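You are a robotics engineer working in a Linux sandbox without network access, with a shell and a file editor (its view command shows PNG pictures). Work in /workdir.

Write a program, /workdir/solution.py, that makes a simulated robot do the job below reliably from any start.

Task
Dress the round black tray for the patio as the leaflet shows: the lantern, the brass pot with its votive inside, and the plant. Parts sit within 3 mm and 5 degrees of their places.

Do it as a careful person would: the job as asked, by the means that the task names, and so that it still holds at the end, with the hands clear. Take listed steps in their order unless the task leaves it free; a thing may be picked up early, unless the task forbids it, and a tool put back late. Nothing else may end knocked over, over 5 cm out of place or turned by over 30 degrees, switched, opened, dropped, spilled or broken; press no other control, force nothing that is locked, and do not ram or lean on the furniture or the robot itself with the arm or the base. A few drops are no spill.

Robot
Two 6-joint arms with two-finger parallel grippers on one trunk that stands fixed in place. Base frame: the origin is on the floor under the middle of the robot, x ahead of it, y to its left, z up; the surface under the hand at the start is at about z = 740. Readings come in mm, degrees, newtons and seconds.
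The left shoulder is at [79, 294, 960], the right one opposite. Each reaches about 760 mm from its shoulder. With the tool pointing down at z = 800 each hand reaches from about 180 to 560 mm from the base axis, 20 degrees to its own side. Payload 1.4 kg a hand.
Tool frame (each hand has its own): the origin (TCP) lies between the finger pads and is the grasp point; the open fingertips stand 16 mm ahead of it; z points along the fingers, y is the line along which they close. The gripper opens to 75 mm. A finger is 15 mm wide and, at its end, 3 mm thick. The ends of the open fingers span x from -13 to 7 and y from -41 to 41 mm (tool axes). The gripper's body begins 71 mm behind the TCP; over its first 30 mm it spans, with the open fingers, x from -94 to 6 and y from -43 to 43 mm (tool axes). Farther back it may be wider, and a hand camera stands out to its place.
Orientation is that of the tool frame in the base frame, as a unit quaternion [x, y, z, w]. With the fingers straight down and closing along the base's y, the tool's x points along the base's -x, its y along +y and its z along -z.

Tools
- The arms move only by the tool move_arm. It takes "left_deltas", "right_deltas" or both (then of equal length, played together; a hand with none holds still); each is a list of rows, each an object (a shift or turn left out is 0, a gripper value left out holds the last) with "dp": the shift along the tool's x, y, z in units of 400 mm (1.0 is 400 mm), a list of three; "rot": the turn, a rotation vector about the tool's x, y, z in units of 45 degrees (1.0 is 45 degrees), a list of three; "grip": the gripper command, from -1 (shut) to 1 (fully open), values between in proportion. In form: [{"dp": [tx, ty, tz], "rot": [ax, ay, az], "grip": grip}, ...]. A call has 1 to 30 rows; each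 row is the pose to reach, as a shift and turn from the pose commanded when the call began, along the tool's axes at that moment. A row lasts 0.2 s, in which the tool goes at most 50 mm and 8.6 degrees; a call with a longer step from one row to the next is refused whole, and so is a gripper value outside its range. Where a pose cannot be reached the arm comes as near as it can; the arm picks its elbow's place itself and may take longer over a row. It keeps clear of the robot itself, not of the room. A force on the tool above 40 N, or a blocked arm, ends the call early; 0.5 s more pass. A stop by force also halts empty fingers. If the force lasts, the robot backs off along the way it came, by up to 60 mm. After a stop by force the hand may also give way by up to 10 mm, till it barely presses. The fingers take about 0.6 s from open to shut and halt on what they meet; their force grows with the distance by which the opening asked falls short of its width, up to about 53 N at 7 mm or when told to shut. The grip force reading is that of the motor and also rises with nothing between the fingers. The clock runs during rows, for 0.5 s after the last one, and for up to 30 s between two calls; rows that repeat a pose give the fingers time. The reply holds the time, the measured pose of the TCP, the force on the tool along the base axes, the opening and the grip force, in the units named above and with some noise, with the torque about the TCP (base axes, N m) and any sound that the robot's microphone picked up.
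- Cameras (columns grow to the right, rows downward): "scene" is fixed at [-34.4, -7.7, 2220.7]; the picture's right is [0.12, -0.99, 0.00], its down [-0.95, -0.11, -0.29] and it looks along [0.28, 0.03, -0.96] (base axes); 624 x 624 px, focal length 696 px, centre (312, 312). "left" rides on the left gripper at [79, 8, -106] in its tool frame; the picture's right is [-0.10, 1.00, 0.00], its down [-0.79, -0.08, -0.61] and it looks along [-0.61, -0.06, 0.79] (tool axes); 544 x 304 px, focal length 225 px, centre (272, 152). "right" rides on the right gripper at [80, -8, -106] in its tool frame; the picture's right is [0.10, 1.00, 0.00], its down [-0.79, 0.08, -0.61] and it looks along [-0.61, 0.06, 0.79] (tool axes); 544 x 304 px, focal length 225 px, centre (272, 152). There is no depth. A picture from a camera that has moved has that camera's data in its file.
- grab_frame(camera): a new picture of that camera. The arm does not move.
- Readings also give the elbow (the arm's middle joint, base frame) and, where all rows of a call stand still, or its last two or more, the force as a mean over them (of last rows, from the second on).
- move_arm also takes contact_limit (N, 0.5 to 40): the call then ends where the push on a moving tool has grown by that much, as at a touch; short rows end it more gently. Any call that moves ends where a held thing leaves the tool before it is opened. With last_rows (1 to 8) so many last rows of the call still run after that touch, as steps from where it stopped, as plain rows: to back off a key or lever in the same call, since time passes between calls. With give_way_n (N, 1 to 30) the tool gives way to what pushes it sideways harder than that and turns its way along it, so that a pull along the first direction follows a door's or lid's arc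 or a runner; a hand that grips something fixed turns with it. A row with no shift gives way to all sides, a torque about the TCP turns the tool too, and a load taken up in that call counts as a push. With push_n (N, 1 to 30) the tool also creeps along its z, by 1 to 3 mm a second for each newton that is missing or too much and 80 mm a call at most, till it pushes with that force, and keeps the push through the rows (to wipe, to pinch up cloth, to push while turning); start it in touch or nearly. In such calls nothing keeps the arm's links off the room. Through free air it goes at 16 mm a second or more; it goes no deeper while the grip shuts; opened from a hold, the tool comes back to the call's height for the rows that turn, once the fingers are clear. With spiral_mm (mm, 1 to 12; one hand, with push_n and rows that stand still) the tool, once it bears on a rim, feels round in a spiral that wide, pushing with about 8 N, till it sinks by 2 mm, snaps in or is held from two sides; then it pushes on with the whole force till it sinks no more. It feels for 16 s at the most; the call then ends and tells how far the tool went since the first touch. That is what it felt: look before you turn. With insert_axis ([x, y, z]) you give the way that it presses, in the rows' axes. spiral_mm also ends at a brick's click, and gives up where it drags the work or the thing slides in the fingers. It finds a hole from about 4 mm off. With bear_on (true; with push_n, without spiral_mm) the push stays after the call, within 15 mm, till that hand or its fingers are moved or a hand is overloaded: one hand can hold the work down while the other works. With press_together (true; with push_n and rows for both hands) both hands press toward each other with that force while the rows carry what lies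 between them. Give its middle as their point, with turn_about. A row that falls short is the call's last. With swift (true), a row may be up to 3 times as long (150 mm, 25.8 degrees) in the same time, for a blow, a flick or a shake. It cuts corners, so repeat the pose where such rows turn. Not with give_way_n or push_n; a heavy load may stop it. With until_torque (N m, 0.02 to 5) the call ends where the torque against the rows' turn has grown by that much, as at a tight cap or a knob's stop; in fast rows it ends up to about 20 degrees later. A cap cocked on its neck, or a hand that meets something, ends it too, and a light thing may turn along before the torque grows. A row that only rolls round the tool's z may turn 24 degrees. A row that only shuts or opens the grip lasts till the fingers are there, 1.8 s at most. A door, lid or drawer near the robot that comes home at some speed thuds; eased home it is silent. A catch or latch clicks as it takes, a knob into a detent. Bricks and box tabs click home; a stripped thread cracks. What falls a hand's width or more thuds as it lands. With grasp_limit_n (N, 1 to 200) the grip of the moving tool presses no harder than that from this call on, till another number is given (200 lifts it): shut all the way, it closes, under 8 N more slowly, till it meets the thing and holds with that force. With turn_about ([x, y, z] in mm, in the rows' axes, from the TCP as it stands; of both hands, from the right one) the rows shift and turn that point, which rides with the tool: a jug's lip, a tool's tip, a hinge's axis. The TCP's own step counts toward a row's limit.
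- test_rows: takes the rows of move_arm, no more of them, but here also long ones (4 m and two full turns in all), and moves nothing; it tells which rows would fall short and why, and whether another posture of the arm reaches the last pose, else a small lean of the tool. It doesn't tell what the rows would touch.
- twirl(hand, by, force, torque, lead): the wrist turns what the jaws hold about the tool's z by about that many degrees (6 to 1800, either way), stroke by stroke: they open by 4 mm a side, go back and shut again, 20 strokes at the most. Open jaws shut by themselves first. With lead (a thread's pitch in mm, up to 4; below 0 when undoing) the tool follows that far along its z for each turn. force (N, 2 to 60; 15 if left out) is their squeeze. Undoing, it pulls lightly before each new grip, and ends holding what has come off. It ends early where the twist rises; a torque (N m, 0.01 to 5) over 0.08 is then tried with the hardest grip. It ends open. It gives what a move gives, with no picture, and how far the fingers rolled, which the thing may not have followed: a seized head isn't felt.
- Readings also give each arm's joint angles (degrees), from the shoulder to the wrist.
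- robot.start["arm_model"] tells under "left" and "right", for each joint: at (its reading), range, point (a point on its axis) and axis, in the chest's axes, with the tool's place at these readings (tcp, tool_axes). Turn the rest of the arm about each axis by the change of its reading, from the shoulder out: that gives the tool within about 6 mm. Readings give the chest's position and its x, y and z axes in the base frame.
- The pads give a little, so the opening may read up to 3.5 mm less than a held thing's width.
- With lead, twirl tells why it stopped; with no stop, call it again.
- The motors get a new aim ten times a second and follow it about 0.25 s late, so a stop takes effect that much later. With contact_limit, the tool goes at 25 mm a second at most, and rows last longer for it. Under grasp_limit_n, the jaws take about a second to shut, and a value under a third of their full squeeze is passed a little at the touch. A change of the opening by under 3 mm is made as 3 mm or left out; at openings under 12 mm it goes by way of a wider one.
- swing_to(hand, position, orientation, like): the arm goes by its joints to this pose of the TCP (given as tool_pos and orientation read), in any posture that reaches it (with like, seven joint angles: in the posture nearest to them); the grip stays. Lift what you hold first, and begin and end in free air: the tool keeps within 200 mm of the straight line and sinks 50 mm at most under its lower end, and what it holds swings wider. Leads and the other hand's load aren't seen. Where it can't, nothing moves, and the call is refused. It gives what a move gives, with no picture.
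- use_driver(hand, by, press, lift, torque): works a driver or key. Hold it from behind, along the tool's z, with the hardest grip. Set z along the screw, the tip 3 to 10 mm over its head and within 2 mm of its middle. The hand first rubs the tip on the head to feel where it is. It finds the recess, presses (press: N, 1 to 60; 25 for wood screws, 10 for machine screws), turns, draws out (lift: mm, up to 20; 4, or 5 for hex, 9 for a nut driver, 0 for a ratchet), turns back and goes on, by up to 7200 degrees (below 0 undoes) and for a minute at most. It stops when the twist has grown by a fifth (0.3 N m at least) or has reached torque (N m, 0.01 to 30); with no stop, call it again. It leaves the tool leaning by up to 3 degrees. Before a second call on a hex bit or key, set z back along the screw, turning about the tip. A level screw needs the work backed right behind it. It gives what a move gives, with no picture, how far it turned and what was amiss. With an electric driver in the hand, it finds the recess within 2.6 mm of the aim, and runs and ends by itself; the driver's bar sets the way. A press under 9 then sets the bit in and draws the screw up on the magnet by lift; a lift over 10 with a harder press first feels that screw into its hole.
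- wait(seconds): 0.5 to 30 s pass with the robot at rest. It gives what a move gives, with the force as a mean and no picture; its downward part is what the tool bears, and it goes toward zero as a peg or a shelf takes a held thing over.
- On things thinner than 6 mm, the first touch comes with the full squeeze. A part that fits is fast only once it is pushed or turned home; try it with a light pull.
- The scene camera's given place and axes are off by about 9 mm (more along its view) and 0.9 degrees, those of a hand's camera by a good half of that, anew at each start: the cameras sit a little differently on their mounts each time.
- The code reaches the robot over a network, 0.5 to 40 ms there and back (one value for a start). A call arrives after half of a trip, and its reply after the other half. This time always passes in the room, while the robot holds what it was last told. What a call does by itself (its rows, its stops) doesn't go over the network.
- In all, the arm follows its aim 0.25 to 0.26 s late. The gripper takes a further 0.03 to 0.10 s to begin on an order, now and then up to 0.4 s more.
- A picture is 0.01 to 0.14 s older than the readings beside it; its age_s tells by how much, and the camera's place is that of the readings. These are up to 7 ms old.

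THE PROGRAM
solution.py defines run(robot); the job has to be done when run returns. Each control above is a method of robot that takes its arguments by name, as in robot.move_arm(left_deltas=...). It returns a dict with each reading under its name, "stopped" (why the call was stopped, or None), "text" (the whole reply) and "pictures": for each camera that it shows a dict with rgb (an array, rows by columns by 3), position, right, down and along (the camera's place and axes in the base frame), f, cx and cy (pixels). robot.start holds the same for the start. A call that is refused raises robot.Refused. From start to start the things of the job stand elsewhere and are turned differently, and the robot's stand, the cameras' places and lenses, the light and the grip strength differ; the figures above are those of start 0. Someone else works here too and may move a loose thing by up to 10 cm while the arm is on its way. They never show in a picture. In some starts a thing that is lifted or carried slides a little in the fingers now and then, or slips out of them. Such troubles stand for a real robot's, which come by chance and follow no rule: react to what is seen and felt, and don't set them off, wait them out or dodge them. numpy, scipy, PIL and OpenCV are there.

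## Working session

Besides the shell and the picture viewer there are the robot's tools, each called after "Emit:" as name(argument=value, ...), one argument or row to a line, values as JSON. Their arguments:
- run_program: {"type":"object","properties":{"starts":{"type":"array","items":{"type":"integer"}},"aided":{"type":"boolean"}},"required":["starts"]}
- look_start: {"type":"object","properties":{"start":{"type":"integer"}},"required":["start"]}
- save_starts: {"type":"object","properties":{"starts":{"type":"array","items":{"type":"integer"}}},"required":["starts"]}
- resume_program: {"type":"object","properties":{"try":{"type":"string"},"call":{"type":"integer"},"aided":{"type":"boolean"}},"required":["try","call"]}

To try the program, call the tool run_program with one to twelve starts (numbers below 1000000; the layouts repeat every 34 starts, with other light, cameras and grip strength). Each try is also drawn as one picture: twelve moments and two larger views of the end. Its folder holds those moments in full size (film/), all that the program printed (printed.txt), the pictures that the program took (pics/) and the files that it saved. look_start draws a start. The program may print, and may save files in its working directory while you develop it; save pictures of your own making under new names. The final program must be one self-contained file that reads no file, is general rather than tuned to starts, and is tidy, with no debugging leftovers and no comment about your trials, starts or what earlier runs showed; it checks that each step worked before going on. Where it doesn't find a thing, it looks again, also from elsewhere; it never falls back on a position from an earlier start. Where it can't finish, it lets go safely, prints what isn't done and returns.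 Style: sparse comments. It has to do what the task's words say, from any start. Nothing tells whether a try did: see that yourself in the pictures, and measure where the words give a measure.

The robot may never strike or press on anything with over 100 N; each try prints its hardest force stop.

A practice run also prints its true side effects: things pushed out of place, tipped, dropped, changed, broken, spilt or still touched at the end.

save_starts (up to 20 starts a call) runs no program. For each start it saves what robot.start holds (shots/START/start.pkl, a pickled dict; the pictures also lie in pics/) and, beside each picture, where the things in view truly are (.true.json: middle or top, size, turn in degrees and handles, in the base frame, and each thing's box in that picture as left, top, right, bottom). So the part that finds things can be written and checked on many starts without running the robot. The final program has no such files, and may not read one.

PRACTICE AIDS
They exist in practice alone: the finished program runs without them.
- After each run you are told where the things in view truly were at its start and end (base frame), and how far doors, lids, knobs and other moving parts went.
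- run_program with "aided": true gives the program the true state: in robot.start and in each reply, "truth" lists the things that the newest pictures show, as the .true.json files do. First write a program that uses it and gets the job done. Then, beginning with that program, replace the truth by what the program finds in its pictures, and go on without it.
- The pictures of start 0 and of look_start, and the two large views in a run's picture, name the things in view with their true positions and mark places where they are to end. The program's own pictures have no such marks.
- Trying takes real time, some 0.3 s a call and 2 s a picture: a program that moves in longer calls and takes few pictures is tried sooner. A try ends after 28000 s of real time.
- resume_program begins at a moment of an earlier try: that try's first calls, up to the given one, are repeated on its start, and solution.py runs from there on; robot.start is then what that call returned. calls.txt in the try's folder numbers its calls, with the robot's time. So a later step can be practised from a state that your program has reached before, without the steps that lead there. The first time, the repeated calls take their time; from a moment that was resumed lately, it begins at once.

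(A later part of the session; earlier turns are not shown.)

```bash
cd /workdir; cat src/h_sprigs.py
```

```text
# ---------------------------------------------------------------- sprigs

FINGERTIP = np.array([-4.5, 0, 16])
STEM_TINT = np.float32([-.3, -1, .1])
LEANS = np.array([(x, y, 0) for x, y in itertools.product(np.arange(-4.5, 4.6, .25), repeat=2) if np.hypot(x, y) < 4.4]) * RAD


def tipped(seat, lean):
    """The motion by which a sprig comes to lean in its hole."""
    pivot = seat.spot() + [0, 0, SPRIG_DEPTH / 2]
    return pose(turn(lean), pivot) @ shift(*-pivot)


class Gardener(Hands):
    """Sprigs are planted with a slanted grip on their leaves, while the other hand watches."""

    def holes(self):
        """The planter's holes as seats, the farthest first."""
        seats = [Seat(self.planter, hole - [0, 0, SPRIG_DEPTH], SPRIG_DEPTH, SPRIG_DEPTH + 22) for hole in HOLES]
        return sorted(seats, key=lambda seat: -seat.spot() @ [2, 1, 0])

    def lookouts(self, arm, tool, mouth):
        """Readings for the other arm to watch a hole from, from two sides if there is room."""
        watcher, now = self.other(arm), arm.q
        probes = mouth + np.array([[0, 0, 2], [0, 0, 14], [0, 0, 30]])
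        arm.q = arm.solve(self.aim(arm, tool, mouth + [0, 0, 3]))
        posts = [list(itertools.islice(self.viewpoints(watcher, probes, 175, 48, bearing * RAD, row=70), 4)) for bearing in (60, 200, 135)]
        arm.q = now
        return [some for some in posts if some]

    def plant(self, arm, seat):
        """Sets the held sprig into a hole. It is let go only once it has gone well in, and anew if it is left leaning."""
        sprig, watcher = arm.held, self.other(arm)
        for tool in self.approaches(arm, seat):
            if posts := self.lookouts(arm, tool, seat.spot() + [0, 0, SPRIG_DEPTH]):
                break
        else:
            raise Trouble('the hole cannot be watched')

        def move(height, aside=0.):
            above = sprig.spot()[Z] - seat.spot()[Z] - SPRIG_DEPTH
            touching = min(height, above) < 2
            if touching and height > max(above, 0):
                arm.glide(shift(z=height + 2 - above) @ arm.tool(), touching=True)
            goal = self.aim(arm, tool, seat.spot() + aside + [0, 0, SPRIG_DEPTH + height])
            dbg('turned', norm(gap(goal, tool)[3:]) / RAD)
            if norm(gap(goal, tool)[3:]) > 14 * RAD:
                raise Trouble('the sprig has turned in the fingers')
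            arm.glide(goal, touching=height < 2)
            if touching:
                self.planter.loosen((.2, .2, 0), (0, 0, .2))
            self.check_load(arm, .15, .7 + touching, self.planter, eye=watcher)
            beside, above = seat.miss(sprig)
            return beside, above - SPRIG_DEPTH

        def enters(depth):
            beside, above = move(-depth)
            return beside < 2.5 and above < 4 - depth

        def take_bearings(mm, degrees):
            self.check_load(arm, mm, degrees, self.planter)
            seen = 0
            for some in posts:
                try:
                    self.go_to_any(watcher, some)
                except Trouble:
                    continue
                self.check_load(arm, 0, 0, self.planter, eye=watcher)
                seat.miss(sprig)  # dbg
                seen += 1
            if not seen:
                raise Trouble('the hole cannot be watched')
            posts.reverse()

        aside = 7 * unit((seat.spot() - self.planter.spot()) * [1, 1, 0])
        self.go(arm, arm.solve(self.aim(arm, tool, seat.spot() + aside + [0, 0, SPRIG_DEPTH + 32])))
        take_bearings(1, 3)
        move(16, aside)
        for attempt in range(6):
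            if attempt > 1:
                move(24)
                take_bearings(1.5, 4)
            move(10)
            for more in (0, .2, .4, .6):
                if (beside := move(6)[0]) < 1 + more:
                    break
            if beside < 2.2 + .2 * attempt and enters(9) and enters(21):
                break
        else:
            raise Trouble('the sprig does not go into its hole')
        grasp = self.aim(arm, tool, np.zeros(3))
        self.leave_upright(arm, seat, grasp)
        view = self.look(watcher, self.planter, sprig)
        self.park(watcher)
        for _ in range(2 * self.leafy(view, sprig)):
            if norm(lean := self.lean(arm, seat)) < 2.1 * RAD:
                break
            self.take_again(arm, sprig, seat, grasp, lean)
            self.leave_upright(arm, seat, grasp)
        return view

    def leave_upright(self, arm, seat, grasp):
        """A sprig may tip to any side in its hole. So it is let go leaning toward the hand, and then nudged upright."""
        sprig, ahead, drift = arm.held, unit(grasp[:3, 2] * [1, 1, 0]), np.zeros(3)

        def fork(depth):
            """The tool pose in which the half-shut fingertips are this deep in the leaves of an upright sprig."""
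            return pose(grasp[:3, :3], seat.spot() + [0, 0, 108] + (depth - 16) * ahead) @ shift(*-FINGERTIP)

        with contextlib.suppress(Trouble):
            arm.glide(tipped(seat, 3.3 * RAD * np.cross(ahead, UP)) @ shift(*seat.spot() - [0, 0, .5]) @ grasp, touching=True)
        sprig.hand_to(None)
        dbg('release', 50)
        arm.grip(arm.hold.width + 13)
        arm.hold = None
        self.socket(sprig, seat.spot())
        arm.glide(fork(-14), 4.)
        arm.grip(32)
        self.look(arm, self.planter)
        for depth in -3.5, -1.1, -.2, .3, .5:
            arm.glide(shift(*-drift) @ fork(depth))
            self.look(arm, self.planter)
            off = gap(arm.tool() @ shift(*FINGERTIP), fork(depth) @ shift(*FINGERTIP))[:3]
            dbg('nudge', depth, off @ np.c_[ahead, np.cross(UP, ahead), UP] + [depth, 0, 0])
            if depth + off @ ahead > -.4:
                break
            drift += .6 * np.clip(off, -2.5, 2.5)
        arm.send([arm.command] * 3, 44)  # half-shut fingers would drag the leaves back with them
        arm.glide(arm.tool() @ shift(z=-25), 4.)

    def lean(self, arm, seat):
        """How a planted sprig leans, by the edges of its stem as seen from two sides."""
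        q = arm.solve(shift(*seat.spot()) @ AROUND @ slanted(89, 45) @ shift(z=-48))
        free = within(q, 2 * RAD) & (self.clearance(arm, np.nan_to_num(q), 50) > 8)
        cost = np.where(free, self.strain(q) + norm(q - arm.q, axis=1), np.inf)
        first, apart = grid(np.arange(len(q)), np.arange(4, 9))
        pairs = np.c_[first, (first + apart) % len(q)]
        pair = pairs[np.argmin(cost[pairs].sum(1) - apart)]
        if not free[pair].all():
            raise Trouble('the stem cannot be seen from two sides')
        contrast = 0
        for goal in q[pair]:
            self.go(arm, goal)
            view = self.look(arm, self.planter)
            stems = carry(tipped(seat, LEANS), seat.spot() + np.outer(np.arange(46, 57), UP))
            flanks = np.outer([2.9, -2.9, 4.1, -4.1], unit(np.cross(UP, view.camera[:3, 3] - seat.spot())))
            uv = pixels(carry(inverse(view.camera), stems[:, :, None] + flanks))
            contrast += sample(view.lab @ STEM_TINT, uv, cv2.INTER_CUBIC).mean(1) @ [1, 1, -1, -1]
        dbg('lean', np.average(LEANS, 0, np.maximum(contrast, .01) ** 8)[[1, 0]] * [52, -52], 'contrast', contrast.max(), 'pair', pair)
        return np.average(LEANS, 0, np.maximum(contrast, .01) ** 8)

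    def take_again(self, arm, sprig, seat, grasp, lean):
        """Grips a planted sprig just as it leans, so that it does not lever the planter aside."""
        def goal(back):
            return tipped(seat, lean) @ shift(*seat.spot()) @ grasp @ shift(z=-back)

        self.go(arm, arm.solve(goal(40)), 50)
        arm.hold = HOLDS['sprig']
        for back in 12, 0:
            self.look(arm, self.planter)
            arm.glide(goal(back), 3.)
        arm.grip(0, arm.hold.newtons)
        dbg('regrip', arm.width)
        if not arm.grips():
            raise Trouble('the sprig is not in the fingers')
        sprig.hand_to(arm)

    def shows_planted(self, sprig, views):
        """Whether a sprig shows in its hole: in these pictures, or else in closer ones."""
        if any(self.leafy(view, sprig) for view in views):
            return True
        self.park(self.left)
        for slant in 5, 25, 40:
            self.view_from(self.right, sprig.spot() + [0, 0, LEAVES], 210, slant, through=self.sprigs)
            if self.leafy(self.look(self.right, self.planter), sprig):
                return True
        return False
```

```bash
cd /workdir && cat src/i_job.py; cat t174.py; cat t113.py
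```

```text
# ---------------------------------------------------------------- the job

FLOOR = 5.
PLAN = (7.7, -84.7), (-76.7, 35.8), (69.9, 48.3)  # the leaflet's plant, pot and lantern, from the tray's middle
SWEEP = (660, 110, 30), (630, 380, 25), (440, 440, 5), (430, 240, 5), (270, 360, 0)
SPRIG_SWEEP = (340, -380, 38), (200, -490, 20), (120, -270, 15), (-20, -400, 5), (-90, -520, 0)
SEARCH_ORDER = 'leaflet', 'planter', 'sleeve', 'pot', 'lantern base', 'lantern lid', 'pot lid', 'candle', 'votive', 'block'


class Job(Gardener):
    """The leaflet's steps, each checked and tried again if it went wrong."""

    def __init__(self, robot):
        super().__init__(robot)
        tray, pot, base, sleeve = (self.parts[name] for name in ('tray', 'pot', 'lantern base', 'sleeve'))
        self.redos_left = 4
        right, front, back = (Seat(tray, (x, y, FLOOR)) for x, y in PLAN)
        self.seats = {'planter': right, 'pot': front, 'lantern base': back,
                      'votive': Seat(pot, (0, 0, 5), 7.5, 57, front), 'candle': Seat(base, (0, 0, 7), 20.5, 0, back),
                      'sleeve': Seat(base, (0, 0, 7), 8.5, 90, back),
                      'pot lid': Seat(pot, (0, 0, 54.7), 7, 0, front), 'lantern lid': Seat(sleeve, (0, 0, 142.7), 7, 0, back)}

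    def survey(self, arm, spots, distance=400, lowest=None, bearing=None, through=None):
        """Pictures of spots of the table, leaving out those that the camera cannot get to."""
        views = []
        for x, y, slant in spots:
            try:
                self.view_from(arm, np.array([x, y, TABLE]), distance, slant, row=78, bearing=bearing,
                               lowest=lowest or (940 if x < 500 else 990), through=through or self.known())
                views.append(self.look(arm))
            except Trouble as trouble:
                dbg('skipped view', x, y, trouble)
        return views

    def sweep(self, arm, jitter=0.):
        """Pictures of an arm's side of the table."""
        self.park(self.other(arm))
        spots = np.array(SWEEP) * [1, arm.side, 1] + [0, 40, 0]
        return self.survey(arm, spots + self.random.normal(size=spots.shape) * [jitter, jitter, 0], 400 - jitter)

    def calibrate(self, arm):
        """Looks at the tray from several sides."""
        self.park(self.other(arm))
        views = []
        for slant, twist in (20, 0), (10, 55), (28, -50), (5, -20), (35, 20), (15, 80):
            spot = np.array([400, 45 + 40 * arm.side, TABLE]) if self.tray.T is None else self.tray.spot()
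            self.view_from(arm, spot, 370, slant, twist=twist * arm.side * RAD, row=95, lowest=975, through=self.known())
            views.append(self.look(arm, *[self.tray] * (self.tray.T is not None)))
            if self.tray.T is None:
                self.find(self.tray, views[-1:])
            if sum(self.sighted(view, self.tray) for view in views) == 3:
                self.learn_wood(views)
                return views
        self.tray.T = None
        raise Trouble('the tray was not found')

    def explore(self):
        views = []
        for arm in self.arms:
            views += self.calibrate(arm)[:1] + self.sweep(arm)
        for more in (True, True, False):
            for name in SEARCH_ORDER:
                if self.parts[name].T is None:
                    self.find(self.parts[name], views)
            if all(part.T is not None for part in self.parts.values()) or not more:
                break
            views = self.sweep(self.right, 40) + self.sweep(self.left, 40)
        if self.leaflet.T is None:
            raise Trouble('the leaflet was not found')
        self.spot_sprigs()

    def loose_sprigs(self):
        return [sprig for sprig in self.sprigs if sprig not in self.placed]

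    def spot_sprigs(self):
        """Finds the loose sprigs anew, also behind the leaflet and, after setbacks, on the tray."""
        arm, jitter = self.right, 12 * min(self.setbacks, 4)
        for either in self.arms:
            self.rise(either)
        self.park(self.left)
        views = []
        for spot, slant, distance, bearing in ((100, -200), 50, 300, -100), ((70, -230), 35, 260, -135):
            x, y = (self.leaflet.T @ [*spot, 0, 1])[:2] + self.random.normal(size=2) * jitter / 2
            views += self.survey(arm, [(x, y, slant)], distance + 20, 900, bearing * RAD)
        spots = np.array(SPRIG_SWEEP + ((0, -60, 15), (-60, -200, 10)) * (self.setbacks > 1), float)
        spots[:, :2] += self.tray.spot()[:2] + self.random.normal(size=(len(spots), 2)) * jitter
        views += self.survey(arm, spots, 335, 920)
        if self.block.T is None or self.block.missed > 1:
            self.find(self.block, views)
        self.find_sprigs(views, self.loose_sprigs())

    def nearest_arm(self, spot):
        return min(self.arms, key=lambda arm: norm((arm.shoulder - spot) * [0, 1, 0] + [0, 30, 0]))

    def rise(self, arm):
        """Lifts a hand straight up, above all that may stand where it is not expected."""
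        height = TABLE + 200 - arm.tool()[Z, 3]
        if height > 0:
            self.go(arm, self.raised(arm, arm.q, height))

    def end_views(self, thing):
        """Pictures of a lying part from above and from both its ends, which tell its top from its bottom."""
        x, y, _ = thing.middle()
        arm, heading = self.nearest_arm(thing.spot()), np.arctan2(thing.T[Y, Z], thing.T[X, Z])
        self.park(self.other(arm))
        return [view for slant, end in ((45, 0), (45, np.pi), (10, 0))
                for view in self.survey(arm, [(x, y, slant)], 170 + thing.shape.height, TABLE + 60, heading + end, [thing, self.tray])]

    def search(self, thing):
        """Looks for a lost part: around where it last was, then over the whole table."""
        last, thing.T = None if thing.T is None else thing.spot(), None
        seat = self.seats.get(thing.name)

        def spotted(views, near=None):
            if seat and seat.depth and seat.host in self.placed and self.find(thing, views, seat.spot()[Z] + 2, seat.spot(), 30, lean=3):
                return True
            levels = (TABLE, near), (TABLE + FLOOR, self.tray.spot())
            if any(self.find(thing, views, *level) for level in levels):
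                return True
            for z, around in levels if thing.shape.on_side is not None else ():
                if self.find(thing, views, z, around, lying=True):
                    middle = thing.middle()
                    return self.find(thing, self.end_views(thing) + views[-2:], z, middle, lying=True)
            return len(views) > 4 and self.find(thing, views, TABLE + 9, near, lean=8)

        for arm in self.arms:
            self.rise(arm)
        if last is not None:
            arm, views = self.nearest_arm(last), []
            self.park(self.other(arm))
            for dx, dy in (0, 0), (70, 70), (-70, -70), (70, -70), (-70, 70):
                views += self.survey(arm, [(last[X] + dx, last[Y] + dy, 5)], 330, 940)
                if len(views) > 1 and spotted(views, last):
                    return
        views = []
        for arm in self.arms:
            views += self.sweep(arm, 30) + self.survey(arm, [(*self.tray.spot()[:2], 10)])
        if not spotted(views):
            raise Trouble(f'the {thing.name} was not found')

    def inspect(self, thing, distance=210, times=None):
        """Looks at a thing from close by, and finds a part again if it has gone."""
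        is_sprig = thing in self.sprigs
        wanted = times or 1 + is_sprig
        for slant in 15, 32, 5, 40, 22:
            if thing.T is None or thing.missed > 1:
                if is_sprig:
                    break
                self.search(thing)
            spot = thing.middle() + UP * thing.shape.height / 2 * thing.T[Z, Z] * (not is_sprig)
            arm = self.nearest_arm(spot)
            self.park(self.other(arm))
            self.view_from(arm, spot, distance, slant, through=[thing, *self.sprigs])
            missed = thing.missed
            if self.sighted(self.look(arm, thing), thing):
                thing.missed, wanted = 0, wanted - 1
            else:
                thing.missed = max(thing.missed, missed + 1)
            if not wanted:
                return
        raise Trouble(f'the {thing.name} cannot be made out')

    def put_aside(self, thing, avoid):
        self.inspect(thing)
        _, arm, grasp = self.choose(thing, None, self.arms)
        if not arm:
            raise Trouble(f'the {thing.name} is out of reach')
        self.take(arm, thing, HOLDS[thing.name], grasp)
        self.put_down(arm, avoid)

    def stand_up(self, thing):
        """Sets a part that has fallen over upright, after turning it on the table if need be."""
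        for _ in range(3):
            if thing.tilt() < 45 * RAD:
                return
            (_, hold, grasp), arm = min(((self.rearrangement(arm, thing), arm) for arm in self.arms), key=lambda option: option[0][0])
            dbg('stand up', thing.name, arm.name, _, hold and np.arccos(-grasp[2, 2]) / RAD)
            if not hold:
                self.make_room(thing, lambda: any(self.rearrangement(arm, thing)[1] for arm in self.arms))
            else:
                self.take(arm, thing, hold, grasp)
                self.put_down(arm)
            self.inspect(thing)
        raise Trouble(f'the {thing.name} lies on its side')

    def make_room(self, thing, works):
        """Moves a neighbour without which taking a thing works, or else the thing itself, to a free place."""
        loose = [other for other in self.known() if other.name in self.seats and other not in self.placed]
        for other in sorted(loose, key=lambda other: norm(other.spot() - thing.spot()) or np.inf):
            if other is not thing:
                T, other.T = other.T, None
                helps, other.T = norm(T[:3, 3] - thing.spot()) < 300 and works(), T
            if (other is thing or helps) and self.choose(other, None, self.arms)[1]:
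                return self.put_aside(other, thing)
        raise Trouble(f'the {thing.name} is out of reach')

    def sits(self, arm, thing, seat):
        """Whether a part that has been let go shows in its place."""
        self.rest(thing, seat.host, seat.spot, 1. if seat.depth else 100.)
        views = [self.look(arm, seat.host, thing)]
        for slant in (0, 20):
            self.view_from(arm, thing.spot() + [0, 0, thing.shape.height], 300 - 50 * bool(seat.depth), slant, row=85, through=self.known())
            views.append(self.look(arm, seat.host, thing))
            if self.sighted(views[-1], thing):
                break
        seat.miss(thing)  # dbg
        off = thing.spot() - seat.target()
        twist = wrap(np.arctan2(thing.T[Y, X], thing.T[X, X]), np.pi / 2) if thing is self.planter else 0
        return (any(self.sighted(view, thing) for view in views) and norm(off[:2]) < seat.leeway + .3 + .2 * self.setbacks
                and abs(off[Z]) < 2.5 and max(thing.tilt(), abs(twist)) < 2.5 * RAD)

    def fit_part(self, name):
        thing, seat = self.parts[name], self.seats[name]
        if seat.host.missed and not self.covered(seat.host):
            self.inspect(seat.host, 210 + seat.host.shape.radius)
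        self.inspect(thing)
        self.stand_up(thing)
        if not self.choose(thing, seat, self.arms)[1]:
            self.make_room(thing, lambda: self.choose(thing, seat, self.arms)[1])
            self.inspect(thing)
        _, arm, grasp = self.choose(thing, seat, self.arms)
        if not arm:
            raise Trouble(f'the {name} is out of reach')
        self.take(arm, thing, HOLDS[name], grasp)
        try:
            self.lower(arm, seat)
        finally:
            self.park(self.other(arm))
        self.let_go(arm)
        if not self.sits(arm, thing, seat):
            raise Trouble(f'the {name} is not in its place')
        self.placed[thing] = seat
        dbg('placed', name, [(other.name, round(norm((other.spot() - seat.root.spot())[:2]), 1)) for other in self.stack(seat)])

    def strayed(self, thing, limit=2.8):
        """Whether a part that has been placed is no longer where the plan has it."""
        if thing.T is None:
            return True
        off = thing.spot() - self.placed[thing].root.spot()
        return thing not in self.sprigs and (norm(off[:2]) > limit or thing.tilt() > 4 * RAD)

    def undo_strays(self):
        """Frees the first part that has strayed of what stands over it, so that it is set anew."""
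        planted = len(self.loose_sprigs()) < len(self.sprigs)
        for lowest, seat in self.placed.items():
            if lowest in self.sprigs or lowest is self.planter and planted or not self.redos_left:
                continue
            if lowest.missed > 2 and not self.covered(lowest):
                self.persist(self.inspect, lowest, 260)
            if self.strayed(lowest, 2.3 if self.redos_left > 2 else 2.8):
                dbg('UNSTACK', lowest.name)
                self.redos_left -= 1
                stack = self.stack(seat)
                for thing in stack[:stack.index(lowest):-1]:
                    del self.placed[thing]
                    self.persist(self.put_aside, thing, lowest)
                del self.placed[lowest]
                return

    def ready_sprig(self, arm, seat):
        """A sprig that lies well for planting. If none does, one is laid out anew.

        Those that stand in the block come last: pulling at them may jolt others off it.
        """
        for turns_left in (2, 1, 0):
            if any(sprig.T is None or sprig.missed for sprig in self.loose_sprigs()):
                self.spot_sprigs()
            loose = [sprig for sprig in self.loose_sprigs() if sprig.T is not None]
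            if not loose:
                raise Trouble('no more sprigs were found')
            for sprig in filter(seat.holds, loose):
                return sprig
            loose = [sprig for sprig in loose if sprig.tilt() > 8 * RAD or self.setbacks > 3] or loose
            cost, sprig = min(((self.choose(sprig, seat, [arm])[0], sprig) for sprig in loose), key=lambda option: option[0])
            if cost < 15 - 4 * turns_left + self.setbacks or not turns_left:
                break
            better, other = min(((self.rearrangement(arm, sprig)[0], sprig) for sprig in loose), key=lambda option: option[0])
            if not np.isfinite(better) or better > cost + 4:
                break
            self.inspect(other)
            _, hold, grasp = self.rearrangement(arm, other)
            dbg('rearrange', better, hold and hold.width, hold is ASKEW)
            if hold:
                self.take(arm, other, hold, grasp)
                self.lay_down(arm)
                self.inspect(other, times=1)
        return sprig

    def fit_sprig(self, seat):
        arm, views = self.right, []
        sprig = self.ready_sprig(arm, seat)
        if not seat.holds(sprig):
            self.inspect(sprig)
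            grasp = self.choose(sprig, seat, [arm])[2]
            if grasp is None:
                raise Trouble('no sprig is within reach')
            self.take(arm, sprig, HOLDS['sprig'], grasp)
            views.append(self.plant(arm, seat))
        if not (self.shows_planted(sprig, views) and seat.holds(sprig)):
            sprig.missed = 1
            raise Trouble('a sprig is not in its hole')
        self.socket(sprig, seat.spot())
        self.placed[sprig] = seat
        dbg('placed sprig')

    def free_hands(self):
        """Puts down what the hands hold and draws them back."""
        for arm, gently in itertools.product(self.arms, (True, True, False)):
            try:
                if arm.held and arm.grips() and gently:
                    self.put_down(arm)
                elif arm.hold:
                    if arm.held and arm.grips():
                        self.sink(arm)
                    if arm.held:
                        arm.held.missed = 1
                    self.let_go(arm)
            except Trouble as trouble:
                dbg('TROUBLE in recovery', trouble)

    def persist(self, step, *arguments):
        """Tries a step until it has worked. Parts that have gone from their places are found first."""
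        for self.setbacks in range(8):
            try:
                for part in self.vanished():
                    self.inspect(part)
                return step(*arguments)
            except (Trouble, ValueError) as trouble:
                dbg('TROUBLE', repr(trouble), trace=not isinstance(trouble, Trouble))
                last = trouble
                self.free_hands()
        raise last

    def fit_parts(self):
        while to_do := [name for name in self.seats if self.parts[name] not in self.placed]:
            self.persist(self.fit_part, to_do[0])
            self.undo_strays()

    def fit_sprigs(self):
        for sprig in self.loose_sprigs():
            sprig.missed = 1
        for seat in self.holes():
            if all(norm(seat.spot() - taken.spot()) > 20 for taken in self.placed.values()):
                self.persist(self.fit_sprig, seat)

    def review(self):
        """Looks over the finished tray. A sprig that does not show no longer counts as placed."""
        views = []
        for arm in self.arms:
            self.park(self.other(arm))
            self.view_from(arm, self.tray.spot() + [0, 0, 90], 300, 10, row=95, through=self.known())
            views.append(self.look(arm, self.tray, self.parts['lantern lid'], self.parts['pot lid']))
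        for sprig in self.sprigs:
            if sprig in self.placed and not self.shows_planted(sprig, views):
                del self.placed[sprig]
        dbg('review', [(thing.name, round(float(norm((thing.spot() - seat.root.spot())[:2])), 1), thing.missed) for thing, seat in self.placed.items()])

    def left_over(self):
        things = [self.parts[name] for name in self.seats] + self.sprigs
        return [thing.name for thing in things if thing not in self.placed or self.strayed(thing)]

    def dress(self):
        self.persist(self.explore)
        for last_round in False, True:
            self.fit_parts()
            self.fit_sprigs()
            self.persist(self.review)
            if last_round or not self.left_over():
                return
            self.undo_strays()

    def finish(self):
        for arm in self.arms:
            try:
                self.park(arm)
            except Trouble as trouble:
                print(f'Not parked: {trouble}.')
        missing = self.left_over()
        print(f'Not in place: {", ".join(missing)}.' if missing else 'The tray is dressed.')


def run(robot):
    job = Job(robot)
    try:
        job.dress()
    except Exception as trouble:
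        dbg('TROUBLE, the last', repr(trouble), trace=True)
        print(f'Stopped: {trouble}.')
        job.free_hands()
    job.finish()
# true moves of things outside their own handling
import sys,pickle,glob,re,numpy as np
for pat in sys.argv[1:]:
  for d in sorted(glob.glob(f'runs/{pat}*')):
    log=pickle.load(open(d+'/truth.pkl','rb'));txt=open(d+'/log.txt').read()
    ev=[(int(m[1]),m[2],m[3].strip()) for m in re.finditer(r'\[(\d+)\] (choose|placed|rearrange) ([a-z ]*?)(?: \[| left| right| None|\n|\d)',txt)]
    def busy(c):
        p=[e for e in ev if e[0]<c];return (p[-1][1][0]+':'+p[-1][2]) if p else ''
    last={};o=[]
    for c in range(len(log)):
        for x in log[c][2]['truth'] or []:
            n=x['name']
            if 'boxwood' in n or 'post' in n: continue
            p=np.array([*x['centre'],x['yaw']])
            if n in last and (p!=last[n][0]).any():
                c0=last[n][1];who={busy(k) for k in range(c0+1,c+1)}
                if not any(w.startswith('c') and n.endswith(w[2:]) for w in who):
                    dlt=(p-last[n][0]).astype(int)
                    if abs(dlt[:3]).max()>=1 or abs(dlt[3])>1: o.append(f"{n.split()[-1]}{dlt}@{c0}-{c}({','.join(sorted(who))[:30]})".replace(' ',' '))
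            last[n]=p,c
    print(d[5:],'; '.join(o)[:900])
import sys, re, glob, collections, numpy as np
np.set_printoptions(precision=2, suppress=True, linewidth=200)
PLAN = {'planter': (7.7, -84.7)}
PLAN.update({k: (-76.7, 35.8) for k in ('pot', 'votive', 'pot lid')}); PLAN.update({k: (69.9, 48.3) for k in ('lantern base', 'candle', 'sleeve', 'lantern lid')})
data = collections.defaultdict(list)
for f in sorted(glob.glob('runs/0*/log.txt')):
    run = f.split('/')[1]
    if not sys.argv[1] <= run[:3] <= sys.argv[2]: continue
    true, got, hand, first = {}, {}, {}, {}
    for line in open(f):
        m = re.match(r'\s*\[(\d+)\]\s*(.*)', line)
        if not m: continue
        t = m[2]
        if t.startswith('look'): eye = t.split()[2]
        if t.startswith('|'):
            for n, v in re.findall(r'\| ([a-z ]+) true \[([^\]]*)\]', t): true[n] = np.array(list(map(float, v.split())))[:2]
        g = re.match(r'gripped ([a-z ]+) \d', t)
        if g: hand[g[1]] = eye
        p = re.match(r'placed ([a-z ]+) \[', t)
        if p: first[p[1]] = true[p[1]] - true['tray'] - PLAN[p[1]]
    for n in first:
        data[n, hand[n]].append(np.r_[first[n], true[n] - true['tray'] - PLAN[n]])
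for k in sorted(data):
    v = np.array(data[k]); r = np.linalg.norm(v[:, 2:], axis=1)
    print(k, len(v), 'placed mean', v[:, :2].mean(0), 'sd', v[:, :2].std(0), '| last mean', v[:, 2:].mean(0), 'sd', v[:, 2:].std(0), 'max', np.sort(r)[-3:])
```

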